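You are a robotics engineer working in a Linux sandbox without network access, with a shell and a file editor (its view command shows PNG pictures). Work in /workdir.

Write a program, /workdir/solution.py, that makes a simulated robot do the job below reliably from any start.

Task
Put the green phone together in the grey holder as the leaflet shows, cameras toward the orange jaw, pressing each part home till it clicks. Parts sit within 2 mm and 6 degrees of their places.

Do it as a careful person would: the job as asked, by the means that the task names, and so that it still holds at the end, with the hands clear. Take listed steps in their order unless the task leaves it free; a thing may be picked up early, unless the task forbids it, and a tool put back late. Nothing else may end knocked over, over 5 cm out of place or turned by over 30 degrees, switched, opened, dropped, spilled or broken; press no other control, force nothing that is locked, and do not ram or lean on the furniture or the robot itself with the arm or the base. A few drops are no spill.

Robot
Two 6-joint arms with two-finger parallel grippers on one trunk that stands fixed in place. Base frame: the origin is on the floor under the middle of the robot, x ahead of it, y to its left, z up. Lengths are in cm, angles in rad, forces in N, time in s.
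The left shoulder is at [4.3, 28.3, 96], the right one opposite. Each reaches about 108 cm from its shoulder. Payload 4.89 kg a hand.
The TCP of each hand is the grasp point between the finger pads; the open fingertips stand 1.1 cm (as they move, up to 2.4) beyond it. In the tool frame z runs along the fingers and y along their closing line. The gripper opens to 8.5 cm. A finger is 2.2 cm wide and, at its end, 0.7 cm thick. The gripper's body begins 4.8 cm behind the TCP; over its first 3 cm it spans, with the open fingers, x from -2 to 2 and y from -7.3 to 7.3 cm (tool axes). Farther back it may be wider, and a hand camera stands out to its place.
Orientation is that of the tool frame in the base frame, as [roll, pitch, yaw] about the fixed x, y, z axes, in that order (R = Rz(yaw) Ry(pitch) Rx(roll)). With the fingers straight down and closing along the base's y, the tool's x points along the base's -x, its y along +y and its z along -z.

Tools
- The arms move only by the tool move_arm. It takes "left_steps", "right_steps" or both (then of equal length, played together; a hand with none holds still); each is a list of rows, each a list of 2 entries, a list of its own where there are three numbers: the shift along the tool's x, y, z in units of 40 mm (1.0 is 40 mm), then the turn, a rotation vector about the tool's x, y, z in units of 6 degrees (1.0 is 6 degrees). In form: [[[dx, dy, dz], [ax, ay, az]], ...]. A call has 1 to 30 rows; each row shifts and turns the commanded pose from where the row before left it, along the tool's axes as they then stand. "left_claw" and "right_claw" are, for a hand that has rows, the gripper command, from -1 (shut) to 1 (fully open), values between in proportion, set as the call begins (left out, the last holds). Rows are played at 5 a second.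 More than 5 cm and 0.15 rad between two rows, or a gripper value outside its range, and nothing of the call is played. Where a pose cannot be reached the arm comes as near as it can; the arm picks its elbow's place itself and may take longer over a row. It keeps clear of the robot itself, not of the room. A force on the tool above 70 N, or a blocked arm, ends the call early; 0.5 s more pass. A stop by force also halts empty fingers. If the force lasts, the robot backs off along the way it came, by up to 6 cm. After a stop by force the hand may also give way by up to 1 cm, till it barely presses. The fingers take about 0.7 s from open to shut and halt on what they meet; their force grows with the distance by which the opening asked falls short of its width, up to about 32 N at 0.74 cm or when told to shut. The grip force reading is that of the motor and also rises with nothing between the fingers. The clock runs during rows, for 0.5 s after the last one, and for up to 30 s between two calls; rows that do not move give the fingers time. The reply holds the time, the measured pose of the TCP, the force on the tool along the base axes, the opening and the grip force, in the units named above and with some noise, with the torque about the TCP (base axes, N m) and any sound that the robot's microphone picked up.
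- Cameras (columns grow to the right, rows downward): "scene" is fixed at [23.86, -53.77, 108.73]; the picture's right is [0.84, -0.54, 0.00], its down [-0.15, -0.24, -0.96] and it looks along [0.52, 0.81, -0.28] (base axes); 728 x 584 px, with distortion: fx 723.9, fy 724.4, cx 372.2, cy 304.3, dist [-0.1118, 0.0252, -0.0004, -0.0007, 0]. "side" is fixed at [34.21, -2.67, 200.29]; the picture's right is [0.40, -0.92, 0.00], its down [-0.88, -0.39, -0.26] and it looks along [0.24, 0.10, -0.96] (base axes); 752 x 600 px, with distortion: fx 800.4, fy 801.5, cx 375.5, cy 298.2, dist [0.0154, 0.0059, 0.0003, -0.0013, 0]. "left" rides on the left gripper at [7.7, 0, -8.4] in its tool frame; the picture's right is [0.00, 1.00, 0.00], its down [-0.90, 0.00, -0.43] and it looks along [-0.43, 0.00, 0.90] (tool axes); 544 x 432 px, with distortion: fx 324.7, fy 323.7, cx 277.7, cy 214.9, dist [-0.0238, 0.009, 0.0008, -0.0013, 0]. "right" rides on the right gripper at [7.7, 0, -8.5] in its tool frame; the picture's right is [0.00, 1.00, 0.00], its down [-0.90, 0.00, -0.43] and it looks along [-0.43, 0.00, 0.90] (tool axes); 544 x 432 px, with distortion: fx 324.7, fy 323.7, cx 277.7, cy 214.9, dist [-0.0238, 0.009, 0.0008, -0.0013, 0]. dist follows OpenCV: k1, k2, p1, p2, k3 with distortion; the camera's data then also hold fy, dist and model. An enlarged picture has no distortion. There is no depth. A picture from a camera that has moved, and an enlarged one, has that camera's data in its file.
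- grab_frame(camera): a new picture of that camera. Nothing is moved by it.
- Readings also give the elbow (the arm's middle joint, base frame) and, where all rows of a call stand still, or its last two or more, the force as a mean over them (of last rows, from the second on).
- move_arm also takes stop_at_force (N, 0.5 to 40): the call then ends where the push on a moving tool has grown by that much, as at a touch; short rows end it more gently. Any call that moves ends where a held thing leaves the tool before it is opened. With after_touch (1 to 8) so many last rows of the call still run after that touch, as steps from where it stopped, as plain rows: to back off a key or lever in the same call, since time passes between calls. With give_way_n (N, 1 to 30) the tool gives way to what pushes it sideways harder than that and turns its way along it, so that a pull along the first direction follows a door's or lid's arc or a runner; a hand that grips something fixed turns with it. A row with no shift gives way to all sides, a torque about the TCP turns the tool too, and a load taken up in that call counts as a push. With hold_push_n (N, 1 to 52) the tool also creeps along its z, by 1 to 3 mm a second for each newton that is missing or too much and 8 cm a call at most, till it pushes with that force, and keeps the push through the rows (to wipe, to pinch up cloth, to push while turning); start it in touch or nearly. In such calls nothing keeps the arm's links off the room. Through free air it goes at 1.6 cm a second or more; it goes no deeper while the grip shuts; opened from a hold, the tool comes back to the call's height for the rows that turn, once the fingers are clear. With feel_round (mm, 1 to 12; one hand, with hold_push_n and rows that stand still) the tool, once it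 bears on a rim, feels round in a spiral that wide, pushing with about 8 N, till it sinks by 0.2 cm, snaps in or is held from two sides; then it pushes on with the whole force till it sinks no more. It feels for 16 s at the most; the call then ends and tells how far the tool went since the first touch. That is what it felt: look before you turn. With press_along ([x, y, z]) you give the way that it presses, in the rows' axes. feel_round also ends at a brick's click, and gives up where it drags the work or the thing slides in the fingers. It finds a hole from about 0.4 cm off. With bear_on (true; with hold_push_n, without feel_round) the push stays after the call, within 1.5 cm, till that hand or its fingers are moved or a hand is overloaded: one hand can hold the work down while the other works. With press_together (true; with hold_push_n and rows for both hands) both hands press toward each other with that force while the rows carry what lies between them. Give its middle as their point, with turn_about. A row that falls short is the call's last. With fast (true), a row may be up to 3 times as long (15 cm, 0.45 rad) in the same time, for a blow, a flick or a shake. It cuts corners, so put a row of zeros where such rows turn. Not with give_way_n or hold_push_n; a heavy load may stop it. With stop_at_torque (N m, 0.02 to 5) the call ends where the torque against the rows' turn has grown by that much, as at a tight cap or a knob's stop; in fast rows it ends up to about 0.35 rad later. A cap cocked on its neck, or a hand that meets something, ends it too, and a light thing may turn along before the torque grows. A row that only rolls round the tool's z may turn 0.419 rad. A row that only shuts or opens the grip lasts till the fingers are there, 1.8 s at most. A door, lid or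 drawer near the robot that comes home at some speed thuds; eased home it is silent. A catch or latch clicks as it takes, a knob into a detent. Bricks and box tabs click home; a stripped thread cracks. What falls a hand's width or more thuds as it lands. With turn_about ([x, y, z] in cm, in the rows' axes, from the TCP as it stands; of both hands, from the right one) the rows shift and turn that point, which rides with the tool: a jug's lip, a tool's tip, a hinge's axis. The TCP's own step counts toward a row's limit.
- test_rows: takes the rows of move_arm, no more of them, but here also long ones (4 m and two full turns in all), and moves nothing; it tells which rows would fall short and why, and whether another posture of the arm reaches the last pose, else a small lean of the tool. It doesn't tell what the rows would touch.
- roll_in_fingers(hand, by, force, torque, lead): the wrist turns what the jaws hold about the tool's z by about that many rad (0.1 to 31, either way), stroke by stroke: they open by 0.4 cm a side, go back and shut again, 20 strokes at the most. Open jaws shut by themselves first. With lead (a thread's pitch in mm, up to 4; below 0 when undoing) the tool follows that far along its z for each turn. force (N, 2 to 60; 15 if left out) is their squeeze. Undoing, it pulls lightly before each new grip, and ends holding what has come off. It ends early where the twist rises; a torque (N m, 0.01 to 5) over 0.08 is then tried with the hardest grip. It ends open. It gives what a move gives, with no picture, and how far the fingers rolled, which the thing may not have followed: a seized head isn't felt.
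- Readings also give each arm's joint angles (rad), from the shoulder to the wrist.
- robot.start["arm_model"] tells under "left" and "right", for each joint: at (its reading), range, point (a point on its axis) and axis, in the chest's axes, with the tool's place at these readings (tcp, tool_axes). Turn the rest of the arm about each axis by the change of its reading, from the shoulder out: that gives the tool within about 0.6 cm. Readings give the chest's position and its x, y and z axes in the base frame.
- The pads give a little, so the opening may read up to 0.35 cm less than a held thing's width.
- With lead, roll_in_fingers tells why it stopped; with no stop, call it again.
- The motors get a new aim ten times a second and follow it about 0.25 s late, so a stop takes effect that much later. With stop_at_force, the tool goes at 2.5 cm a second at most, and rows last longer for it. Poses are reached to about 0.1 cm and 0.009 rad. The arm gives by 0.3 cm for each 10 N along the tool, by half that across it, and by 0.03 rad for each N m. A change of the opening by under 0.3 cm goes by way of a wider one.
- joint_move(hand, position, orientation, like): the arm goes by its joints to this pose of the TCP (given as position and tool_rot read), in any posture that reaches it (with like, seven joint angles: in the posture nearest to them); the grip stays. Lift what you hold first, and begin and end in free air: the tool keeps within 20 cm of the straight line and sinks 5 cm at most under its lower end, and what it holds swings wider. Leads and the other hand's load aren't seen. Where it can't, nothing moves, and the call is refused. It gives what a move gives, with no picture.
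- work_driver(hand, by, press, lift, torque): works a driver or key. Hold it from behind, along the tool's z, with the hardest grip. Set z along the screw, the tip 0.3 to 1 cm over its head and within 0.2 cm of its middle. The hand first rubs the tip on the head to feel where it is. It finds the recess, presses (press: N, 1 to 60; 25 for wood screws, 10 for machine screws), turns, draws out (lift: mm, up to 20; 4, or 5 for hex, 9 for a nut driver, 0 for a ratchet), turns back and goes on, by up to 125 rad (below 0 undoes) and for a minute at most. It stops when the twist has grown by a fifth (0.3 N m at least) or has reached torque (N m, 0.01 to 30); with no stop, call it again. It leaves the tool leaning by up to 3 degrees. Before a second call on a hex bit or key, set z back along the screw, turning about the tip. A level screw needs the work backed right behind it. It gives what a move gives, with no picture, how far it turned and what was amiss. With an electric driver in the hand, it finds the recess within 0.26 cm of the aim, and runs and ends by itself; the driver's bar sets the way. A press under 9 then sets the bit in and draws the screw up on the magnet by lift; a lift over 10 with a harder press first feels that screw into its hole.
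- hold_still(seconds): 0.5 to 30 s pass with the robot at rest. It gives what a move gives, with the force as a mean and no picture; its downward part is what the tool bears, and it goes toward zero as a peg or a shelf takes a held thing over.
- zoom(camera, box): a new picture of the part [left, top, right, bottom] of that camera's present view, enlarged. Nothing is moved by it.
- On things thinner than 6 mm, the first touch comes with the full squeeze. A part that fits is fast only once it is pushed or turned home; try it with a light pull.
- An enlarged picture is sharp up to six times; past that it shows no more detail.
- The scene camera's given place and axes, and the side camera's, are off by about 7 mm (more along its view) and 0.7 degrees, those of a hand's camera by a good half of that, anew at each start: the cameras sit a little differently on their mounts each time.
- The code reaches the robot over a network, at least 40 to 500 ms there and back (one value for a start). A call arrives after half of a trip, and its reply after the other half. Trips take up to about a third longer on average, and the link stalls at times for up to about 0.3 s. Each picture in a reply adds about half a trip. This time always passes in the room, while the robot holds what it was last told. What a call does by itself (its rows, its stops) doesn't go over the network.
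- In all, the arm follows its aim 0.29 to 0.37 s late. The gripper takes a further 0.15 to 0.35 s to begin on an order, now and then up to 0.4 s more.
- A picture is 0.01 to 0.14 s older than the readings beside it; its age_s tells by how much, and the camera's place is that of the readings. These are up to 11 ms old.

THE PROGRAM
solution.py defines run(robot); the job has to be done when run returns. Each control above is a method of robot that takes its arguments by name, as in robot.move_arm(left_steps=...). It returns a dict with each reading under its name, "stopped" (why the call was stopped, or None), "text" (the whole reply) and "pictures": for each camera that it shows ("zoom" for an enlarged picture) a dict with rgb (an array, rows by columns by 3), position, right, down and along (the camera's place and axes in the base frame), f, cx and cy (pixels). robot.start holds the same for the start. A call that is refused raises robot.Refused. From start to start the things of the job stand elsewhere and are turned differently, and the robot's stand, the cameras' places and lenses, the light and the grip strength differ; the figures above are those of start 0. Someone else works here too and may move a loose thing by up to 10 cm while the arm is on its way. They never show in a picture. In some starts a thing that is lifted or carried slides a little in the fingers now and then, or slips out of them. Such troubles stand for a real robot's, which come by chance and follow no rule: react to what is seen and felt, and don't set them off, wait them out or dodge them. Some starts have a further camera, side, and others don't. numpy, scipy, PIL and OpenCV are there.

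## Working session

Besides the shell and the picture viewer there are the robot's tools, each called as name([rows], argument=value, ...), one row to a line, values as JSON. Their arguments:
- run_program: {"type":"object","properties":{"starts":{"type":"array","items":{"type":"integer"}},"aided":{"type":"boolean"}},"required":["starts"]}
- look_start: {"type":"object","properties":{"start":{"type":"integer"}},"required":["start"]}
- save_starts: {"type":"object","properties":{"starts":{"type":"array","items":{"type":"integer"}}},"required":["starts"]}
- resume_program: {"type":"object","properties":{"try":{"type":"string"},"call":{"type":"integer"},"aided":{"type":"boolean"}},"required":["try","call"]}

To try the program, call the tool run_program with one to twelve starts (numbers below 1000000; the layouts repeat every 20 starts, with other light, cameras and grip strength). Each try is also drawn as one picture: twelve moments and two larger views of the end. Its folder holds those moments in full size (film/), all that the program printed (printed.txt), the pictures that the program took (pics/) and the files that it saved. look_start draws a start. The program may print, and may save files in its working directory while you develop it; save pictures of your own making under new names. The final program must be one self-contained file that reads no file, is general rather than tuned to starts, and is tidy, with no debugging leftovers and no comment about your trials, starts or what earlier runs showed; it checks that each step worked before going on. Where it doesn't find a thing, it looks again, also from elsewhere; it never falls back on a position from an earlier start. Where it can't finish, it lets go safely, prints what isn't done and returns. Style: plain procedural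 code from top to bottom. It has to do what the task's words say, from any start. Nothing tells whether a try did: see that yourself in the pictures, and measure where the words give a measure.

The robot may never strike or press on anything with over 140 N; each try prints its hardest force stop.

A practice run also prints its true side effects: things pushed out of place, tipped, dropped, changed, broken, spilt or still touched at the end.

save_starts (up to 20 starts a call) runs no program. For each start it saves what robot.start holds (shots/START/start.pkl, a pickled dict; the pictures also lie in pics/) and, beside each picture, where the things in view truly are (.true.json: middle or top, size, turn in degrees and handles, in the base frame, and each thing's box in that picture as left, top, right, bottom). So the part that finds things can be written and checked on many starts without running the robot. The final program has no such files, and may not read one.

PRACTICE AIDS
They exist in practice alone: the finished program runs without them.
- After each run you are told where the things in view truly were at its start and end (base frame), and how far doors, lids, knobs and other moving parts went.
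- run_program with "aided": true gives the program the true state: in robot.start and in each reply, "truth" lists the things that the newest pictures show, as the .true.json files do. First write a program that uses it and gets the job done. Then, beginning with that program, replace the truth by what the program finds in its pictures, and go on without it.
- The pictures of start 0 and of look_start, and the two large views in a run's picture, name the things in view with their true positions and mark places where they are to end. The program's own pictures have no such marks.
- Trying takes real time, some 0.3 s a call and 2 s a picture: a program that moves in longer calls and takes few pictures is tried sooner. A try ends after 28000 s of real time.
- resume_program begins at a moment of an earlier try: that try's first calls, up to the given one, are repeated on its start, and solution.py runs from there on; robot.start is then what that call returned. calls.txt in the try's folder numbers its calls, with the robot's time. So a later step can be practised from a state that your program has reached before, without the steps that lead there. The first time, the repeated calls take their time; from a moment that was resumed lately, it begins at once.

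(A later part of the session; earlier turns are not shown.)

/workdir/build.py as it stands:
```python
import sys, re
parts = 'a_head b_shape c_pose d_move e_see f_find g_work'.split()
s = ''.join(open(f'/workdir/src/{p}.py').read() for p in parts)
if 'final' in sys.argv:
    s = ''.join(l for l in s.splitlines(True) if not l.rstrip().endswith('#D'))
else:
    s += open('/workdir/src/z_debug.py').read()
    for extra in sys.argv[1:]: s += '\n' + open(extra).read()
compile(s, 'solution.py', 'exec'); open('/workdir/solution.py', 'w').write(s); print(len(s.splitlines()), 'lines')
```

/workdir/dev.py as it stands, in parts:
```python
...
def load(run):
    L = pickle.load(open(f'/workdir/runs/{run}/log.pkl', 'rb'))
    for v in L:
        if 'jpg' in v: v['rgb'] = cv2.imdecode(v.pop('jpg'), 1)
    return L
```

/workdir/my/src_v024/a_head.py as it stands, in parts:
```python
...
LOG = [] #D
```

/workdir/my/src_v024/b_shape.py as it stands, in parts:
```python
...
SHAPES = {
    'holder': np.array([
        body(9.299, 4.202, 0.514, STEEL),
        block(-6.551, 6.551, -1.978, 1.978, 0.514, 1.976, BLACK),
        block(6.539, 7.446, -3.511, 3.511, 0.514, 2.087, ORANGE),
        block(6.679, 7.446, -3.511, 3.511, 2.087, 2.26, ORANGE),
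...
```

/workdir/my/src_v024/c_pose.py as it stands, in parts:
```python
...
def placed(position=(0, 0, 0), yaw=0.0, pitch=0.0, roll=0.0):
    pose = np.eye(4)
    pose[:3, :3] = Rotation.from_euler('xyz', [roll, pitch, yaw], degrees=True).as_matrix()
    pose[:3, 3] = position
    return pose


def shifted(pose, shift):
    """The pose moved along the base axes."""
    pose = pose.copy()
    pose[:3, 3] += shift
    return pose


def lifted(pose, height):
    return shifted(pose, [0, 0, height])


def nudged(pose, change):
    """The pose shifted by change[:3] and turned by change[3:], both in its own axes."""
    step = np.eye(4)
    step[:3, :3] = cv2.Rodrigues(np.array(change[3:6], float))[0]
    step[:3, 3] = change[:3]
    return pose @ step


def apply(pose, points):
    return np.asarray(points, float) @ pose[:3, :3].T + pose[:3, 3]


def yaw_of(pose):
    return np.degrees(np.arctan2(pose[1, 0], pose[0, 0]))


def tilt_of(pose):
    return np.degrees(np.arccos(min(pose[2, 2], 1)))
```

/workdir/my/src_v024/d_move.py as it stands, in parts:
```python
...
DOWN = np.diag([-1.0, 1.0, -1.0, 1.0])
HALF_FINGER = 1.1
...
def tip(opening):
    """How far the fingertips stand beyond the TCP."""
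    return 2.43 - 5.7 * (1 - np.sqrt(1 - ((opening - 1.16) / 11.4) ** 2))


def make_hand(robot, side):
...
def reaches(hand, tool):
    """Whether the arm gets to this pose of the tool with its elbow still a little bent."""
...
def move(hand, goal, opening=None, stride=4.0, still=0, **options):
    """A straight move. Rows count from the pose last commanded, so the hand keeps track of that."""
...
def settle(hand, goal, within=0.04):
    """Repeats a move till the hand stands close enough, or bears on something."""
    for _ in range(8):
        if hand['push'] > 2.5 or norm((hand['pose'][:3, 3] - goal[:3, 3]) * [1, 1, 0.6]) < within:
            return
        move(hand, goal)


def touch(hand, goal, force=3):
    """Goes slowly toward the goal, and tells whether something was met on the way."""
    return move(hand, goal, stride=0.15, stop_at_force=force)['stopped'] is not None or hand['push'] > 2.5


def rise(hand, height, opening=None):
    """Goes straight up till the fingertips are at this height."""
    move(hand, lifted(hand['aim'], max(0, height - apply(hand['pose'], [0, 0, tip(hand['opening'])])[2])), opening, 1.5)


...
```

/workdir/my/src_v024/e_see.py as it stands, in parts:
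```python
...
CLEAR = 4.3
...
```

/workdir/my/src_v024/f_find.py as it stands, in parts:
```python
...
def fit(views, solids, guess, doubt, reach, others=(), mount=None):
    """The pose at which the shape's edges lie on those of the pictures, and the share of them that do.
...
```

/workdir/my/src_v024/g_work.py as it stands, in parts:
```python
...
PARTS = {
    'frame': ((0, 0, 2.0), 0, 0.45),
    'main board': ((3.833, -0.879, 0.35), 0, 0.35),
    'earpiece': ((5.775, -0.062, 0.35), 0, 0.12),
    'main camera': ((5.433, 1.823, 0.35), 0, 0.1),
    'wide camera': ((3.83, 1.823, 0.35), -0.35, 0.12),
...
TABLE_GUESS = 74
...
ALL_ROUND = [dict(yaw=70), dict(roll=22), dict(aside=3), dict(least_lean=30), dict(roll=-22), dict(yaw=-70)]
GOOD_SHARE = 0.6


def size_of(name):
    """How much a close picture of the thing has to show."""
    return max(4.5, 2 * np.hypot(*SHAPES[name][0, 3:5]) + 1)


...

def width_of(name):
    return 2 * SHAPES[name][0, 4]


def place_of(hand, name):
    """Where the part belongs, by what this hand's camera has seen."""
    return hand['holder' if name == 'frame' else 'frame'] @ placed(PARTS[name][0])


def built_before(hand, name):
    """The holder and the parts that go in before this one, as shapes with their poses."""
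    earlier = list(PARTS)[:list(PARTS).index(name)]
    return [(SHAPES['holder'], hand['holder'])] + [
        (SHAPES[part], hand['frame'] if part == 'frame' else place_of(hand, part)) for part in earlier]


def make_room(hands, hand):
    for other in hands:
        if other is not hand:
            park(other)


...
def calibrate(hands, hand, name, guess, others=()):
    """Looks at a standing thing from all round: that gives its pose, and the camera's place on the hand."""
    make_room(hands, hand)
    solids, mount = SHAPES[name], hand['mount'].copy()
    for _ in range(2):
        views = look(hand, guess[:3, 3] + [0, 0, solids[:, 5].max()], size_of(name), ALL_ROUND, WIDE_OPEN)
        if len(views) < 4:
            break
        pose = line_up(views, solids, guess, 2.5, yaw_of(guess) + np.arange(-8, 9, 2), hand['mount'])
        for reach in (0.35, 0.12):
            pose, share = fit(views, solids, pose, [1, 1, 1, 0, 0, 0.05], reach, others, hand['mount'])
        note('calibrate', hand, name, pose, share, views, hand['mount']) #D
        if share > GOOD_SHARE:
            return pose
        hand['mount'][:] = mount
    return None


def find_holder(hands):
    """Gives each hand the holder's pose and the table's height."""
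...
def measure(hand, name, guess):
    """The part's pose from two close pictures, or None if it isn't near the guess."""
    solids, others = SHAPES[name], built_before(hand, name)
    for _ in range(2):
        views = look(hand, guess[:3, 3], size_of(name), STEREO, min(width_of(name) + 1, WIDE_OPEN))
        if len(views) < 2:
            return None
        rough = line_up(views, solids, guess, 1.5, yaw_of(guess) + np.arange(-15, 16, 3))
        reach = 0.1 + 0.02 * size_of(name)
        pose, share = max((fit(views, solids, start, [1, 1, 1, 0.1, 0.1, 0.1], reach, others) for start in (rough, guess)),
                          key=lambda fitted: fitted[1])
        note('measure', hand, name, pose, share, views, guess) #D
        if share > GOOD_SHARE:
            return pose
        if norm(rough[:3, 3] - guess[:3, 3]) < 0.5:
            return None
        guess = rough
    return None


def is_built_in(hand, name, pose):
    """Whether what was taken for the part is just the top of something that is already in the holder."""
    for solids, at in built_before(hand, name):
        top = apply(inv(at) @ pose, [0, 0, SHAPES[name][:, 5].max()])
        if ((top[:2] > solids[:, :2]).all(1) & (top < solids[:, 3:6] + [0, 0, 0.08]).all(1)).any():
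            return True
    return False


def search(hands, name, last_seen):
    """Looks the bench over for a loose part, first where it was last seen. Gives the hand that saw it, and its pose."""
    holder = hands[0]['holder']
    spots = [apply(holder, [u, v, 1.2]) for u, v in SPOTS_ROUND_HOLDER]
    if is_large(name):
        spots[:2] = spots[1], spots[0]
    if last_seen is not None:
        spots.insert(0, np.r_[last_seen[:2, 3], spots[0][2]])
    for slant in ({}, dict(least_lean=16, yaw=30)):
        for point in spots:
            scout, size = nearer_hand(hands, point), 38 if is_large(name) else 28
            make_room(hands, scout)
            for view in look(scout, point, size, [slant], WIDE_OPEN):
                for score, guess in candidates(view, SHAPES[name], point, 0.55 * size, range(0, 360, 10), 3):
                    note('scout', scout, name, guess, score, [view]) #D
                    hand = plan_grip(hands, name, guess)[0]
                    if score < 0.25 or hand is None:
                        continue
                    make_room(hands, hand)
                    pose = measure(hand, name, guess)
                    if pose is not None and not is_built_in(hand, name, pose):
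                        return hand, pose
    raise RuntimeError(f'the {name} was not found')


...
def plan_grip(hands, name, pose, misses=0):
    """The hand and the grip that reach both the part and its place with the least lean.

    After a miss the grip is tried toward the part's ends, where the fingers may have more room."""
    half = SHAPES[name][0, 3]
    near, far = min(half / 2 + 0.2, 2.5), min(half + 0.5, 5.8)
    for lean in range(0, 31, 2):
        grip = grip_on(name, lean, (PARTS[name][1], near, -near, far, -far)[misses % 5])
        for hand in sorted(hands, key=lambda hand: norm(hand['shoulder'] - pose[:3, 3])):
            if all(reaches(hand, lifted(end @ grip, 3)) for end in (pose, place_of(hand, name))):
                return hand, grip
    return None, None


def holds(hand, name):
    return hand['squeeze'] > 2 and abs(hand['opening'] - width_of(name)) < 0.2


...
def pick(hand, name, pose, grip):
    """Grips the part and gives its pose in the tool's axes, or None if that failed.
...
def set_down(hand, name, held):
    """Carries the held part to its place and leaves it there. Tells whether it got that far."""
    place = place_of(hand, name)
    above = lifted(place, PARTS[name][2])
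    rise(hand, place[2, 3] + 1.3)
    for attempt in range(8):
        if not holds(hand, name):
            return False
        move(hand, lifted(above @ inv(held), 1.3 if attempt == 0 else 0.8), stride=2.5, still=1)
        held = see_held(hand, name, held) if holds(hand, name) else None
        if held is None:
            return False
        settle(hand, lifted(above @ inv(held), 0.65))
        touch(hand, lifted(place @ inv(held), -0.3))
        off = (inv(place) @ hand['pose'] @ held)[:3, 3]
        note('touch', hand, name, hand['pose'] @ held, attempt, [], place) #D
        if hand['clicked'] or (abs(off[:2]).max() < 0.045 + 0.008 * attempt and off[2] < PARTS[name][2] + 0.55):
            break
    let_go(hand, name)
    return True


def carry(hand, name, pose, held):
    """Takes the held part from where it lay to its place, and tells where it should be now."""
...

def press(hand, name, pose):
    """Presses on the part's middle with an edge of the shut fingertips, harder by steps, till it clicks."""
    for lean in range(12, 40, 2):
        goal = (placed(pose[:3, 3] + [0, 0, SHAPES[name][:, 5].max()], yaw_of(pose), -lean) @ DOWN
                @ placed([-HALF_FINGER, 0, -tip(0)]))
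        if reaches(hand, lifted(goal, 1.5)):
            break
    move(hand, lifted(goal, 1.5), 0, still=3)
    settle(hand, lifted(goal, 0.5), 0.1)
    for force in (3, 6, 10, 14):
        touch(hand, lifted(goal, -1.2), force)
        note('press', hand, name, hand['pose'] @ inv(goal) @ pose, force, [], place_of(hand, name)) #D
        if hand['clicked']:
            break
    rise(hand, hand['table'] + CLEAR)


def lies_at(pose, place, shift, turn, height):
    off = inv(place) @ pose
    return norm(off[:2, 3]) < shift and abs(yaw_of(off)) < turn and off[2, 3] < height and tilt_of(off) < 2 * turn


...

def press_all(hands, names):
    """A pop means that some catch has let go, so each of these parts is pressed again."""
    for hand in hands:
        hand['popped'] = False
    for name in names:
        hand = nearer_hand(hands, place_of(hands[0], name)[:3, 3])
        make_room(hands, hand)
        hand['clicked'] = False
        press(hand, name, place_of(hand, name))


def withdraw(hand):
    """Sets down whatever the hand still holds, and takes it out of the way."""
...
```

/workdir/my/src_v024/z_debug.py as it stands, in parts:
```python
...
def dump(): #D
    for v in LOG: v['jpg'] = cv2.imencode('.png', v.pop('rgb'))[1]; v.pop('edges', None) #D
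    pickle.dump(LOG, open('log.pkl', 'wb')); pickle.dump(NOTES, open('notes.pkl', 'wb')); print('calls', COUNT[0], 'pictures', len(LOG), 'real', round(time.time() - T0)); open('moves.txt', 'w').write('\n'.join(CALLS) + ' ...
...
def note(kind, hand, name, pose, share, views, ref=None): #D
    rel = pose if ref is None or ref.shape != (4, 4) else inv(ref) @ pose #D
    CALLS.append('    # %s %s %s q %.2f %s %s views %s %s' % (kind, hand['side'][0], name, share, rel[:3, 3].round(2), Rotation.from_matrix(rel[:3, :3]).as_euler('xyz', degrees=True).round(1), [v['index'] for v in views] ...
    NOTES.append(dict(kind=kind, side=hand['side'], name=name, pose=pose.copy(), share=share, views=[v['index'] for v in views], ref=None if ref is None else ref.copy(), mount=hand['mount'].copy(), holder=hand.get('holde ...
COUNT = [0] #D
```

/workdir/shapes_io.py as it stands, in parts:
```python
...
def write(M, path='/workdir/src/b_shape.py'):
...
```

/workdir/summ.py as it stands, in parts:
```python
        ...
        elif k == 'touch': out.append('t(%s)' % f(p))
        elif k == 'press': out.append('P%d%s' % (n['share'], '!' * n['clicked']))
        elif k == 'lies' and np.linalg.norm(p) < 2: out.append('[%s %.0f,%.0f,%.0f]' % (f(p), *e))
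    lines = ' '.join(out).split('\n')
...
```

```bash
cd /workdir; python3 - <<'EOF'
p='src/g_work.py'; s=open(p).read()
def rep(a,b):
    global s
    assert s.count(a)==1,(s.count(a),a); s=s.replace(a,b)
rep("""GOOD_SHARE = 0.6
""","""TILTS = [dict(), dict(pitch=20), dict(pitch=-20), dict(roll=20), dict(roll=-20)]
GOOD_SHARE = 0.6
""")
rep("""        reach = 0.1 + 0.02 * size_of(name)
        pose, share = max((fit(views, solids, start, [1, 1, 1, 0.1, 0.1, 0.1], reach, others) for start in (rough, guess)),
                          key=lambda fitted: fitted[1])
""","""        fits = []
        for start in [guess] + [rough @ top @ placed(**tilt) @ inv(top) for tilt in TILTS]:
            fits.append(fit(views, solids, start, [1, 1, 1, 0.1, 0.1, 0.1], 0.1 + 0.02 * size_of(name), others))
            pose, share = max(fits, key=lambda fitted: fitted[1])
            if len(fits) > 1 and share > 0.85:
                break
""")
rep("""    solids, others = SHAPES[name], built_before(hand, name)
    for _ in range(2):
""","""    solids, others, top = SHAPES[name], built_before(hand, name), placed([0, 0, height_of(name)])
    for _ in range(2):
""")
rep("""def place_of(hand, name):""","""def height_of(name):
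    return SHAPES[name][:, 5].max()


def place_of(hand, name):""")
s=s.replace("SHAPES[name][:, 5].max()])","height_of(name)])").replace("[0, 0, solids[:, 5].max()], size_of","[0, 0, height_of(name)], size_of")
rep("""def search(hands, name, last_seen):""","""def is_on_bench(hand, pose):
    \"\"\"Whether this is in the free area round the holder. Behind it stands the leaflet, with drawings of the parts.\"\"\"
    u, v, _ = apply(inv(hand['holder']), pose[:3, 3])
    return -25 < u < 13 and abs(v) < 33


def search(hands, name, last_seen):""")
rep("if score < 0.25 or hand is None:","if score < 0.25 or hand is None or not is_on_bench(hand, guess):")
a=s.index("def press(hand, name, pose):"); b=s.index("def lies_at(")
s=s[:a]+'''def lay_finger(hand, pose, point):
    """Lays an edge of the shut fingertips lightly on this point of a part."""
    for lean in range(12, 40, 2):
        goal = (placed(apply(pose, point), yaw_of(hand['holder']), -lean) @ DOWN
                @ placed([-HALF_FINGER, 0, -tip(0)]))
        if reaches(hand, lifted(goal, 1.5)):
            break
    move(hand, lifted(goal, 1.5), 0, still=3)
    settle(hand, lifted(goal, 0.5 + 0.02 * tilt_of(pose)), 0.1)
    touch(hand, lifted(goal, -1.2))


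def slide(hand, shift):
    """Takes along what lies under the fingertips."""
    move(hand, shifted(hand['aim'], [*shift, 0]), stride=0.06, still=3,
         hold_push_n=3, press_along=(-hand['aim'][2, :3]).tolist())


def press(hand, name, pose):
    """Slides the part the last bit to its place and, once it is there, presses harder by steps till it clicks."""
    off = (place_of(hand, name) - pose)[:2, 3]
    lay_finger(hand, pose, [0, 0, height_of(name)])
    note('press', hand, name, pose, 3, [], place_of(hand, name)) #D
    if not hand['clicked'] and norm(off) > 0.07:
        slide(hand, off + 0.1 * off / norm(off))
        note('slide', hand, name, pose, 3, [], place_of(hand, name)) #D
    for force in (6, 10, 14):
        if hand['clicked'] or norm(off) > 0.15:
            break
        touch(hand, lifted(hand['aim'], -1), force)
        note('press', hand, name, pose, force, [], place_of(hand, name)) #D
    rise(hand, hand['table'] + CLEAR)


def leans(name, pose):
    """Whether the part lies too steep for both fingers to get down beside it."""
    return abs(pose[2, 1]) > 0.14 or (not is_long(name) and tilt_of(pose) > 12)


def dislodge(hand, name, pose):
    """Drags the part to where the fingers have more room, and tells where it should be now.

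    A long part that leans on something is drawn up onto it, a short one down from it."""
    u, v, z = apply(inv(hand['holder']), pose[:3, 3])
    point, downhill = [0, 0, height_of(name)], pose[:2, 2] / (norm(pose[:2, 2]) + 1e-9)
    if leans(name, pose) and is_long(name):
        point[1], shift = 2 * np.sign(pose[2, 1]), -3 * downhill
    elif z > 1.9:
        shift = (place_of(hand, name) - pose)[:2, 3]
        shift *= min(1, 2 / norm(shift))
    elif leans(name, pose):
        shift = 2 * downhill
    elif abs(v) < 5.5 + width_of(name) / 2 and width_of(name) < 4:
        shift = 1.5 * np.sign(v) * hand['holder'][:2, 1]
    else:
        shift = min(1.5 * SHAPES[name][0, 3] + 1, 5) * (1 if u < 6 else -1) * hand['holder'][:2, 0]
    lay_finger(hand, pose, point)
    slide(hand, shift)
    note('drag', hand, name, shifted(pose, [*shift, 0]), 0, [], pose) #D
    rise(hand, hand['table'] + CLEAR)
    return shifted(pose, [*shift, 0])


'''+s[b:]
rep("""def width_of(name):""","""def is_long(name):
    return size_of(name) > 12


def width_of(name):""")
a=s.index("def lies_at("); b=s.index("def press_all(")
s=s[:a]+'''def lies_at(pose, place, shift, height, tilt):
    off = inv(place) @ pose
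    return norm(off[:2, 3]) < shift and abs(yaw_of(off)) < 6 and off[2, 3] < height and tilt_of(off) < tilt


def put_in(hands, name):
    """Looks where the part is and does what that calls for, till it is seen to be home."""
    for hand in hands:
        hand['clicked'] = False
    guess, presses, misses = None, 0, 0
    for _ in range(ROUNDS):
        pose = None if guess is None else measure(hand, name, guess)
        if pose is None:
            hand, pose = search(hands, name, guess)
        place = place_of(hand, name)
        note('lies', hand, name, pose, 0, [], place) #D
        if hand['clicked']:
            if lies_at(pose, place, 0.2, 0.2, 12):
                return pose
            hand['clicked'] = False
        if presses < 3 and lies_at(pose, place, 0.7, 0.7, 40):
            press(hand, name, pose)
            guess, presses = place, presses + 1
        elif misses == 5 or (misses > 0 and leans(name, pose)):
            guess, misses = dislodge(hand, name, pose), 0
        else:
            hand, grip = plan_grip(hands, name, pose, misses)
            if hand is None:
                raise RuntimeError(f'the {name} lies out of reach')
            make_room(hands, hand)
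            held = pick(hand, name, pose, grip)
            if held is None:
                guess, misses = pose, misses + 1
            else:
                guess, presses, misses = carry(hand, name, pose, held), 0, 0
    raise RuntimeError(f'the {name} did not go home')


'''+s[b:]
rep("GOOD_SHARE = 0.6\n","GOOD_SHARE = 0.6\nROUNDS = 30\n")
rep("(PARTS[name][1], near, -near, far, -far)[misses % 5])","(PARTS[name][1], near, -near, far, -far)[misses])")
rep("0.045 + 0.008 * attempt","0.06 + 0.02 * attempt")
open(p,'w').write(s)
EOF
grep -n "height_of\|\[:, 5\].max" src/g_work.py | cut -c1-150
cat > exp16.py <<'EOF'
RES = []; LEFT = {}; PATH = {}; real_set_down = set_down; ROUNDS = 60
TIMES = {'frame': 3, 'battery': 2, 'back shell': 2}
KEY = {'frame': 'phone frame'}
def truth_of(hand, name):
    r = hand['robot'].grab_frame(camera=hand['side']); COUNT[0] += 1
    return [((np.array(t['centre']) - hand['holder'][:3, 3]).round(1).tolist(), round(t['yaw'] + 90), t['tilt']) for t in r.get('truth', []) if KEY.get(name, name) in t['name']]
def set_down(hand, name, held):
    if RES and RES[-1]['name'] == name and 'ok' not in RES[-1]: RES[-1].update(ok=True, pics=len(LOG) - RES[-1]['view'])
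    LEFT.setdefault(name, TIMES.get(name, 1))
    if LEFT[name] == 0: return real_set_down(hand, name, held)
    LEFT[name] -= 1
    place = place_of(hand, name); rise(hand, place[2, 3] + 1.3)
    a, b = PATH.setdefault(name, (hand['aim'] @ held, lifted(place, 1.3 + PARTS[name][2]))); f = RNG.uniform(0.15, 0.85)
    mid = nudged(a, np.r_[0, 0, 0, f * Rotation.from_matrix(a[:3, :3].T @ b[:3, :3]).as_rotvec()]); mid[:3, 3] = a[:3, 3] + f * (b[:3, 3] - a[:3, 3])
    if not holds(hand, name): LEFT[name] += 1; return False
    move(hand, mid @ inv(held), stride=2.5)
    move(hand, hand['aim'], width_of(name) + 0.3, still=1)
    RES.append(dict(name=name, f=round(f, 2), lands=truth_of(hand, name), view=len(LOG)))
    note('drop', hand, name, hand['pose'] @ held, f, [])
    return False
def run(robot):
    global RNG
    RNG = np.random.default_rng(int(abs(robot.start['right_wrist_force'][0]) * 1000 + abs(robot.start['left_wrist_force'][1]) * 77 + robot.start['left_position'][0] * 100))
    hands = [make_hand(robot, side) for side in ('left', 'right')]
    for hand in hands: hand['table'] = TABLE_GUESS
    done = []
    try:
        find_holder(hands)
        for name in PARTS:
            try:
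                pose = put_in(hands, name); done.append(name); ok = True
            except RuntimeError as e:
                ok = False; print(e)
            if RES and RES[-1]['name'] == name and ('ok' not in RES[-1] or not ok): RES[-1].update(ok=ok, pics=len(LOG) - RES[-1]['view'])
            if name == 'frame':
                if not ok: break
                for hand in hands: hand['frame'] = calibrate(hands, hand, name, pose, built_before(hand, name))
            if any(hand['popped'] for hand in hands): print('pop at', name); press_all(hands, done)
    except Exception: traceback.print_exc()
    for hand in hands: withdraw(hand)
    pickle.dump(RES, open('res.pkl', 'wb')); dump()
EOF
python3 - <<'EOF'
s=open('/workdir/summ.py').read()
s=s.replace("        elif k == 'press':","        elif k == 'slide': out.append('SL%s' % ('!' * n['clicked']))\n        elif k == 'drag': out.append('DRAG(%s)' % f(p[:2]))\n        elif k == 'drop': out.append('DROP')\n        elif k == 'press':")
s=s.replace("        elif k == 'lies' and np.linalg.norm(p) < 2:","        elif k == 'lies' and (np.linalg.norm(p) < 2 or '-l' in sys.argv):")
open('/workdir/summ.py','w').write(s)
EOF
cat > sres.py <<'EOF'
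import pickle,glob,sys
for d in sorted(glob.glob(f'/workdir/runs/{sys.argv[1]}*/res.pkl')):
    R=pickle.load(open(d,'rb')); print(d.split('/')[-2], sum(r.get('ok',False) for r in R), 'of', len(R), '| ok:', ' '.join('%s/%s/%s'%(r['name'][:6],r['lands'][0][2] if r['lands'] else '?',r['pics']) for r in R if r.get('ok')))
    for r in R:
        if not r.get('ok'): print('   FAIL', r['name'], r['f'], r['lands'], r.get('pics'), 'view', r['view'])
EOF
python3 build.py exp16.py
```

```text
48:def height_of(name):
49:    return SHAPES[name][:, 5].max()
79:        views = look(hand, guess[:3, 3] + [0, 0, height_of(name)], size_of(name), ALL_ROUND, WIDE_OPEN)
115:    solids, others, top = SHAPES[name], built_before(hand, name), placed([0, 0, height_of(name)])
139:        top = apply(inv(at) @ pose, [0, 0, height_of(name)])
315:    lay_finger(hand, pose, [0, 0, height_of(name)])
338:    point, downhill = [0, 0, height_of(name)], pose[:2, 2] / (norm(pose[:2, 2]) + 1e-9)
1109 lines
```

run_program(starts=[1,43,45,47,50,52], aided=true)

```text
start 1: the program ran to its end; ended at 5738 s after 3411 calls; force stops 0; side effects: none; picture: runs/027_start1/film.png
truly, at the start (base frame, cm): bare phone frame middle [68.1, 12.0, 75.5], turned -90.0 degrees; main board middle [62.9, -13.8, 75.4], turned -92.0 degrees; main camera middle [73.9, -13.4, 75.5], turned -92.0 degrees; earpiece middle [68.3, -23.8, 75.4], turned -92.0 degrees; wide camera middle [68.5, -18.4, 75.5], turned -92.0 degrees; usb board middle [73.5, -24.0, 75.4], turned -92.0 degrees; vibration motor middle [73.7, -18.6, 75.4], turned -92.0 degrees; loudspeaker middle [68.7, -13.2, 75.5], turned -92.0 degrees; slim battery middle [75.4, 20.5, 75.4], turned -90.0 degrees; board cover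 middle [62.6, -21.8, 75.3], turned -92.0 degrees; port cover middle [57.6, -18.0, 75.3], turned -92.0 degrees; green back shell middle [62.4, 20.4, 75.0], turned -90.0 degrees; small parts mat middle [65.9, -18.3, 74.6], turned -92.0 degrees; large parts mat middle [68.1, 16.2, 74.6], turned -90.0 degrees; red tape gun middle [72.4, 40.4, 76.9], turned 10.0 degrees; green phone leaflet middle [90.8, 4.2, 88.5], turned -86.0 degrees
truly, at the end (base frame, cm): bare phone frame middle [70.0, 0.0, 76.3], turned -90.0 degrees; main board middle [73.8, -0.9, 76.5], turned -90.0 degrees; main camera middle [75.4, 1.8, 76.6], turned -91.0 degrees; earpiece middle [75.8, -0.1, 76.6], turned -90.0 degrees; wide camera middle [78.1, -9.6, 74.8], turned -110.0 degrees; usb board middle [64.4, 1.1, 76.5], turned -90.0 degrees; vibration motor middle [65.6, 1.6, 76.6], turned -90.0 degrees; loudspeaker middle [64.9, -1.6, 76.6], turned -90.0 degrees; slim battery middle [74.0, 16.2, 75.1], turned -91.0 degrees; board cover middle [75.6, -10.1, 74.1], turned -8.0 degrees; port cover middle [68.8, -13.1, 74.5], turned -106.0 degrees; green back shell middle [70.0, 0.0, 76.8], turned -90.0 degrees; red tape gun middle [72.4, 40.4, 76.9], turned 10.0 degrees; brown return carton right bottom flap middle [61.3, 60.0, 74.4], turned to -0.0 degrees (shut 90.0, open 0.0); brown return carton back bottom flap middle [60.9, 63.0, 75.1], turned to 0.0 degrees (shut 90.0, open 0.0); brown return carton right wall middle [69.0, 60.0, 74.4], turned to 2.0 degrees (shut 90.0, open 0.0)
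truly, parts that move: light switch rocker turns from -7 (shut) to 7 (open) degrees: 7 at the start, 7 to 7 on the way, 7 at the end; brown return carton right bottom flap turns from 90 (shut) to 0 (open) degrees: -0 at the start, -0 to -0 on the way, -0 at the end; brown return carton back bottom flap turns from 90 (shut) to 0 (open) degrees: 0 at the start, 0 to 0 on the way, 0 at the end; brown return carton right wall turns from 90 (shut) to 0 (open) degrees: 2 at the start, 2 to 2 on the way, 2 at the end
the wide camera was not found
the battery did not go home
the board cover did not go home
the port cover did not go home
calls 2421 pictures 990 real 6877

start 43: the program ran to its end; ended at 7734 s after 3977 calls; force stops 0; side effects: none; picture: runs/027_start43/film.png
truly, at the start (base frame, cm): bare phone frame middle [80.7, 11.0, 75.5], turned -87.0 degrees; main board middle [79.0, -11.0, 75.4], turned -95.0 degrees; main camera middle [90.0, -11.2, 75.5], turned -95.0 degrees; earpiece middle [83.9, -21.3, 75.4], turned -95.0 degrees; wide camera middle [84.4, -15.9, 75.5], turned -95.0 degrees; usb board middle [89.0, -21.7, 75.4], turned -95.0 degrees; vibration motor middle [89.5, -16.4, 75.4], turned -95.0 degrees; loudspeaker middle [84.8, -10.7, 75.5], turned -95.0 degrees; slim battery middle [87.7, 19.7, 75.4], turned -87.0 degrees; board cover middle [78.2, -18.9, 75.3], turned -95.0 degrees; port cover middle [73.4, -14.9, 75.3], turned -95.0 degrees; green back shell middle [74.7, 19.1, 75.0], turned -87.0 degrees; small parts mat middle [81.8, -15.7, 74.6], turned -95.0 degrees; large parts mat middle [80.5, 15.2, 74.6], turned -87.0 degrees
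truly, at the end (base frame, cm): bare phone frame middle [80.0, 0.0, 76.3], turned -90.0 degrees; main board middle [83.8, -0.9, 76.5], turned -91.0 degrees; main camera middle [84.8, -6.7, 74.3], turned -94.0 degrees; earpiece middle [86.3, -13.4, 74.6], turned 134.0 degrees; wide camera middle [83.4, -5.4, 74.3], turned -161.0 degrees; usb board middle [80.8, -8.2, 75.0], turned -90.0 degrees; vibration motor middle [80.4, -5.8, 74.2], turned 97.0 degrees; loudspeaker middle [74.9, -1.6, 76.6], turned -91.0 degrees; slim battery middle [83.1, 6.5, 74.6], turned -90.0 degrees; board cover middle [82.9, -8.7, 74.6], turned -117.0 degrees; port cover middle [74.4, 1.1, 76.8], turned -91.0 degrees; green back shell middle [80.0, 0.0, 76.8], turned -90.0 degrees; red tape gun middle [82.4, 40.4, 76.9], turned 10.0 degrees; brown return carton right wall middle [79.0, 60.0, 74.4], turned to 2.0 degrees (shut 90.0, open 0.0); brown return carton back wall middle [79.0, 63.0, 75.1], turned to 178.0 degrees (shut 90.0, open 0.0)
truly, parts that move: light switch rocker turns from -7 (shut) to 7 (open) degrees: 7 at the start, 7 to 7 on the way, 7 at the end; brown return carton right bottom flap turns from 90 (shut) to 0 (open) degrees: -0 at the start, -0 to -0 on the way, -0 at the end; brown return carton back bottom flap turns from 90 (shut) to 0 (open) degrees: 0 at the start, 0 to 0 on the way, 0 at the end; brown return carton right wall turns from 90 (shut) to 0 (open) degrees: 2 at the start, 2 to 2 on the way, 2 at the end; brown return carton back wall turns from 90 (shut) to 0 (open) degrees: 178 at the start, 178 to 178 on the way, 178 at the end
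the earpiece did not go home
the main camera did not go home
the wide camera was not found
the usb board was not found
the vibration motor was not found
the battery did not go home
the board cover was not found
calls 2652 pictures 1325 real 8492

start 45: the program ran to its end; ended at 12553 s after 6409 calls; force stops 1, the hardest at 70 N; side effects: none; picture: runs/027_start45/film.png
truly, at the start (base frame, cm): bare phone frame middle [84.3, 5.4, 75.5], turned -93.0 degrees; main board middle [82.1, -16.1, 75.4], turned -97.0 degrees; main camera middle [93.1, -16.6, 75.5], turned -97.0 degrees; earpiece middle [86.7, -26.5, 75.4], turned -97.0 degrees; wide camera middle [87.4, -21.1, 75.5], turned -97.0 degrees; usb board middle [91.9, -27.1, 75.4], turned -97.0 degrees; vibration motor middle [92.5, -21.7, 75.4], turned -97.0 degrees; loudspeaker middle [87.9, -16.0, 75.5], turned -97.0 degrees; slim battery middle [92.1, 13.5, 75.4], turned -93.0 degrees; board cover middle [81.2, -24.0, 75.3], turned -97.0 degrees; port cover middle [76.4, -19.9, 75.3], turned -97.0 degrees; green back shell middle [76.1, 19.8, 74.6], turned -81.0 degrees; large parts mat middle [84.5, 9.6, 74.6], turned -93.0 degrees; small parts mat middle [84.8, -20.8, 74.6], turned -97.0 degrees; red tape gun middle [87.4, 35.4, 76.9], turned 10.0 degrees
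truly, at the end (base frame, cm): bare phone frame middle [82.0, 0.9, 75.9], turned -115.0 degrees; main board middle [87.7, -14.4, 74.6], turned -96.0 degrees; main camera middle [92.2, -0.1, 75.0], turned 88.0 degrees; earpiece middle [91.0, -12.7, 74.2], turned -91.0 degrees; wide camera middle [89.5, -2.2, 74.9], turned -90.0 degrees; usb board middle [85.4, -12.3, 74.2], turned -98.0 degrees; vibration motor middle [78.7, 4.2, 75.9], turned -115.0 degrees; loudspeaker middle [76.7, 1.6, 76.2], turned -115.0 degrees; slim battery middle [88.5, 1.4, 74.9], turned -90.0 degrees; board cover middle [87.2, -10.7, 74.5], turned -106.0 degrees; port cover middle [79.4, -3.8, 76.1], turned -90.0 degrees; green back shell middle [85.1, -5.1, 76.7], turned -90.0 degrees; brown return carton right bottom flap middle [76.3, 55.0, 74.4], turned to -0.0 degrees (shut 90.0, open 0.0); brown return carton back bottom flap middle [75.9, 58.0, 75.1], turned to 0.0 degrees (shut 90.0, open 0.0); brown return carton right wall middle [84.0, 55.0, 74.4], turned to 2.0 degrees (shut 90.0, open 0.0); red tape gun middle [87.4, 35.4, 76.9], turned 10.0 degrees
truly, parts that move: light switch rocker turns from -7 (shut) to 7 (open) degrees: 7 at the start, 7 to 7 on the way, 7 at the end; brown return carton right wall turns from 90 (shut) to 0 (open) degrees: 2 at the start, 2 to 2 on the way, 2 at the end; brown return carton back wall turns from 90 (shut) to 0 (open) degrees: 178 at the start, 178 to 178 on the way, 178 at the end; brown return carton right bottom flap turns from 90 (shut) to 0 (open) degrees: -0 at the start, -0 to -0 on the way, -0 at the end; brown return carton back bottom flap turns from 90 (shut) to 0 (open) degrees: 0 at the start, 0 to 0 on the way, 0 at the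 end
the main board did not go home
the earpiece did not go home
the usb board did not go home
the battery did not go home
pop at battery
the board cover did not go home
the port cover did not go home
the back shell did not go home
calls 4451 pictures 1958 real 15136

start 47: the program ran to its end; ended at 4209 s after 2363 calls; force stops 0; side effects: none; picture: runs/027_start47/film.png
truly, at the start (base frame, cm): bare phone frame middle [80.5, 11.8, 75.5], turned -90.0 degrees; main board middle [74.7, -9.5, 75.4], turned -86.0 degrees; main camera middle [85.6, -8.0, 75.5], turned -86.0 degrees; earpiece middle [81.1, -18.9, 75.4], turned -86.0 degrees; wide camera middle [80.8, -13.5, 75.5], turned -86.0 degrees; usb board middle [86.3, -18.5, 75.4], turned -86.0 degrees; vibration motor middle [86.0, -13.2, 75.4], turned -86.0 degrees; loudspeaker middle [80.5, -8.3, 75.5], turned -86.0 degrees; slim battery middle [87.9, 20.2, 75.4], turned -90.0 degrees; board cover middle [75.2, -17.4, 75.3], turned -86.0 degrees; port cover middle [69.8, -14.2, 75.3], turned -86.0 degrees; green back shell middle [67.0, 12.1, 74.6], turned -175.0 degrees; small parts mat middle [78.2, -13.6, 74.6], turned -86.0 degrees; large parts mat middle [80.5, 16.0, 74.6], turned -90.0 degrees
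truly, at the end (base frame, cm): bare phone frame middle [80.0, 0.0, 76.3], turned -90.0 degrees; main board middle [81.6, -5.5, 74.7], turned 93.0 degrees; main camera middle [85.4, -6.7, 74.7], turned 94.0 degrees; earpiece middle [85.8, -0.1, 76.6], turned -90.0 degrees; wide camera middle [83.8, 1.8, 76.6], turned -90.0 degrees; usb board middle [74.4, 1.1, 76.5], turned -90.0 degrees; vibration motor middle [82.1, -8.3, 74.6], turned -90.0 degrees; loudspeaker middle [77.4, -6.0, 74.7], turned 74.0 degrees; slim battery middle [79.3, 0.0, 76.6], turned -90.0 degrees; board cover middle [83.8, -4.9, 75.1], turned -87.0 degrees; port cover middle [74.4, 1.1, 76.8], turned -90.0 degrees; green back shell middle [80.0, 0.0, 76.8], turned -90.0 degrees; red tape gun middle [82.4, 40.4, 76.9], turned 10.0 degrees; large parts mat middle [80.5, 16.0, 74.6], turned -90.0 degrees
truly, parts that move: light switch rocker turns from -7 (shut) to 7 (open) degrees: 7 at the start, 7 to 7 on the way, 7 at the end; brown return carton right bottom flap turns from 90 (shut) to 0 (open) degrees: -0 at the start, -0 to -0 on the way, -0 at the end; brown return carton back bottom flap turns from 90 (shut) to 0 (open) degrees: 0 at the start, 0 to 0 on the way, 0 at the end; brown return carton right wall turns from 90 (shut) to 0 (open) degrees: 2 at the start, 2 to 2 on the way, 2 at the end; brown return carton back wall turns from 90 (shut) to 0 (open) degrees: 178 at the start, 178 to 178 on the way, 178 at the end
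the main board was not found
the main camera was not found
the vibration motor was not found
the loudspeaker was not found
the board cover was not found
calls 1486 pictures 877 real 5268

start 50: the program ran to its end; ended at 4359 s after 2927 calls; force stops 0; side effects: none; picture: runs/027_start50/film.png
truly, at the start (base frame, cm): bare phone frame middle [72.4, 22.2, 75.5], turned -92.0 degrees; main board middle [68.7, -3.7, 75.4], turned -94.0 degrees; main camera middle [79.7, -3.8, 75.5], turned -94.0 degrees; earpiece middle [73.8, -13.9, 75.4], turned -94.0 degrees; wide camera middle [74.2, -8.6, 75.5], turned -94.0 degrees; usb board middle [78.9, -14.3, 75.4], turned -94.0 degrees; vibration motor middle [79.3, -8.9, 75.4], turned -94.0 degrees; loudspeaker middle [74.5, -3.4, 75.5], turned -94.0 degrees; slim battery middle [80.0, 30.4, 75.4], turned -92.0 degrees; board cover middle [68.1, -11.7, 75.3], turned -94.0 degrees; port cover middle [63.2, -7.7, 75.3], turned -94.0 degrees; green back shell middle [67.0, 30.8, 75.0], turned -92.0 degrees; large parts mat middle [72.5, 26.4, 74.6], turned -92.0 degrees; red tape gun middle [77.4, 50.4, 76.9], turned 10.0 degrees; small parts mat middle [71.6, -8.4, 74.6], turned -94.0 degrees; green phone leaflet middle [96.9, 15.6, 88.5], turned -88.0 degrees
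truly, at the end (base frame, cm): bare phone frame middle [75.0, 10.0, 76.3], turned -90.0 degrees; main board middle [78.8, 9.1, 76.5], turned -90.0 degrees; main camera middle [80.4, 11.8, 76.6], turned -90.0 degrees; earpiece middle [80.8, 9.9, 76.6], turned -90.0 degrees; wide camera middle [78.8, 11.8, 76.6], turned -90.0 degrees; usb board middle [69.4, 11.1, 76.5], turned -90.0 degrees; vibration motor middle [73.5, 5.0, 74.5], turned -90.0 degrees; loudspeaker middle [70.0, 8.4, 76.6], turned -90.0 degrees; slim battery middle [74.3, 10.0, 76.6], turned -90.0 degrees; board cover middle [78.8, 9.1, 76.8], turned -92.0 degrees; port cover middle [69.4, 11.1, 76.8], turned -88.0 degrees; green back shell middle [75.0, 10.0, 76.8], turned -90.0 degrees; large parts mat middle [72.4, 26.8, 74.6], turned -91.0 degrees; red tape gun middle [77.4, 50.4, 76.9], turned 10.0 degrees
pop at wide camera
the vibration motor did not go home
calls 2118 pictures 809 real 5197

start 52: the program did not end by itself; ended at 3468 s after 2299 calls; force stops 0; side effects: none; picture: runs/027_start52/film.png
truly, at the start (base frame, cm): bare phone frame middle [75.5, 21.8, 75.5], turned -90.0 degrees; main board middle [70.3, -3.4, 75.4], turned -89.0 degrees; main camera middle [81.3, -2.3, 75.5], turned -89.0 degrees; earpiece middle [76.4, -13.0, 75.4], turned -89.0 degrees; wide camera middle [76.2, -7.6, 75.5], turned -89.0 degrees; usb board middle [81.6, -12.9, 75.4], turned -89.0 degrees; vibration motor middle [81.4, -7.5, 75.4], turned -89.0 degrees; loudspeaker middle [76.1, -2.4, 75.5], turned -89.0 degrees; slim battery middle [82.9, 30.2, 75.4], turned -90.0 degrees; board cover middle [70.5, -11.4, 75.3], turned -89.0 degrees; port cover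 middle [65.2, -7.9, 75.3], turned -89.0 degrees; green back shell middle [59.5, 25.8, 74.4], turned -180.0 degrees; large parts mat middle [75.5, 26.0, 74.6], turned -90.0 degrees; small parts mat middle [73.6, -7.7, 74.6], turned -89.0 degrees; red tape gun middle [77.4, 50.4, 76.9], turned 10.0 degrees; green phone leaflet middle [96.9, 10.0, 88.5], turned -90.0 degrees
truly, at the end (base frame, cm): bare phone frame middle [75.0, 10.0, 76.3], turned -90.0 degrees; main board middle [80.2, 2.1, 74.2], turned -89.0 degrees; main camera middle [80.4, 11.8, 76.6], turned -90.0 degrees; earpiece middle [85.3, 1.3, 74.4], turned 75.0 degrees; wide camera middle [78.2, -0.2, 74.7], turned 44.0 degrees; usb board middle [77.4, -6.6, 74.6], turned 126.0 degrees; vibration motor middle [74.4, 5.3, 74.6], turned -90.0 degrees; loudspeaker middle [76.2, -2.6, 75.5], turned -90.0 degrees; slim battery middle [82.9, 30.2, 75.4], turned -90.0 degrees; board cover middle [70.6, -11.5, 75.3], turned -89.0 degrees; port cover middle [65.3, -8.0, 75.3], turned -89.0 degrees; green back shell middle [59.5, 25.8, 74.4], turned -180.0 degrees; small parts mat middle [73.7, -7.8, 74.6], turned -89.0 degrees; large parts mat middle [75.5, 26.0, 74.6], turned -90.0 degrees; green phone leaflet middle [96.9, 10.0, 88.5], turned -90.0 degrees
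truly, parts that move: light switch rocker turns from -7 (shut) to 7 (open) degrees: 7 at the start, 7 to 7 on the way, 7 at the end; brown return carton right bottom flap turns from 90 (shut) to 0 (open) degrees: -0 at the start, -0 to -0 on the way, -0 at the end; brown return carton back bottom flap turns from 90 (shut) to 0 (open) degrees: 0 at the start, 0 to 0 on the way, 0 at the end; brown return carton right wall turns from 90 (shut) to 0 (open) degrees: 2 at the start, 2 to 2 on the way, 2 at the end; brown return carton right top flap turns from 90 (shut) to 0 (open) degrees: -0 at the start, -0 to -0 on the way, -0 at the end
the main board did not go home
the earpiece was not found
the wide camera was not found
the usb board was not found
```

```bash
cd /workdir; python3 sres.py 027; python3 build.py; mkdir -p my/src_v027; cp src/* my/src_v027/
```

```text
027_start1 11 of 15 | ok: frame/21/8 frame/14/8 frame/32/18 main b/0/5 earpie/0/3 main c/0/3 usb bo/0/3 vibrat/0/3 loudsp/0/90 back s/28/41 back s/6/3
   FAIL wide camera 0.43 [([0.8, -9.3, 0.8], 72, 90)] 128 view 114
   FAIL battery 0.23 [([3.9, 15.8, 1.1], -1, 11)] 197 view 372
   FAIL board cover 0.53 [([-1.2, -10.9, 0.7], -2, 21)] 192 view 573
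   FAIL port cover 0.33 [([-10.0, -11.5, 0.5], 1, 0)] 168 view 769
027_start43 8 of 15 | ok: frame/0/3 frame/24/8 frame/20/8 main b/0/14 loudsp/0/6 port c/0/6 back s/6/3 back s/24/5
   FAIL earpiece 0.3 [([6.3, -13.2, 0.6], 224, 0)] 173 view 80
   FAIL main camera 0.34 [([8.3, -6.4, 0.3], -4, 0)] 170 view 257
   FAIL wide camera 0.66 [([3.4, -5.4, 0.3], -71, 180)] 154 view 431
   FAIL usb board 0.6 [([0.2, -7.7, 0.6], -7, 0)] 132 view 589
   FAIL vibration motor 0.66 [([0.4, -5.8, 0.2], 187, 180)] 150 view 725
   FAIL battery 0.61 [([2.5, 7.7, 1.0], 2, 19)] 203 view 900
   FAIL board cover 0.57 [([2.9, -8.7, 0.6], -27, 177)] 186 view 1107
027_start45 9 of 16 | ok: frame/23/10 frame/0/3 frame/19/10 main c/3/3 wide c/0/9 vibrat/7/3 loudsp/0/31 batter/20/5 back s/22/5
   FAIL main board 0.47 [([0.2, -6.3, 0.4], -3, 7)] 182 view 61
   FAIL earpiece 0.66 [([4.2, -7.3, 0.2], -2, 0)] 170 view 247
   FAIL usb board 0.73 [([-2.6, -5.0, 0.6], -3, 15)] 178 view 450
   FAIL battery 0.62 [([2.2, 7.0, 1.0], -2, 19)] 200 view 689
   FAIL board cover 0.75 [([1.9, -4.5, 0.7], -4, 8)] 177 view 893
   FAIL port cover 0.33 [([-7.7, -10.6, 0.5], -4, 0)] 721 view 1074
   FAIL back shell 0.73 [([-2.5, 6.7, 2.9], 3, 12)] 151 view 1807
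027_start47 11 of 16 | ok: frame/2/46 frame/12/10 frame/12/17 earpie/0/12 wide c/4/28 usb bo/0/3 batter/18/5 batter/3/31 port c/0/9 back s/24/3 back s/11/3
   FAIL main board 0.72 [([1.7, -5.3, 0.7], 180, 176)] 60 view 111
   FAIL main camera 0.38 [([5.1, -6.3, 0.7], 189, 180)] 102 view 196
   FAIL vibration motor 0.35 [([2.2, -8.1, 0.8], 3, 12)] 148 view 351
   FAIL loudspeaker 0.56 [([-2.5, -6.0, 0.7], 164, 180)] 80 view 503
   FAIL board cover 0.84 [([2.5, -3.7, 2.0], -3, 37)] 214 view 632
027_start50 15 of 16 | ok: frame/2/12 frame/2/46 frame/0/3 main b/0/8 earpie/0/79 main c/0/3 wide c/0/25 usb bo/14/70 loudsp/0/14 batter/15/8 batter/19/5 board /0/104 port c/0/26 back s/4/3 back s/31/25
   FAIL vibration motor 0.69 [([-1.5, -4.8, 0.6], -3, 22)] 206 view 329
1067 lines
```

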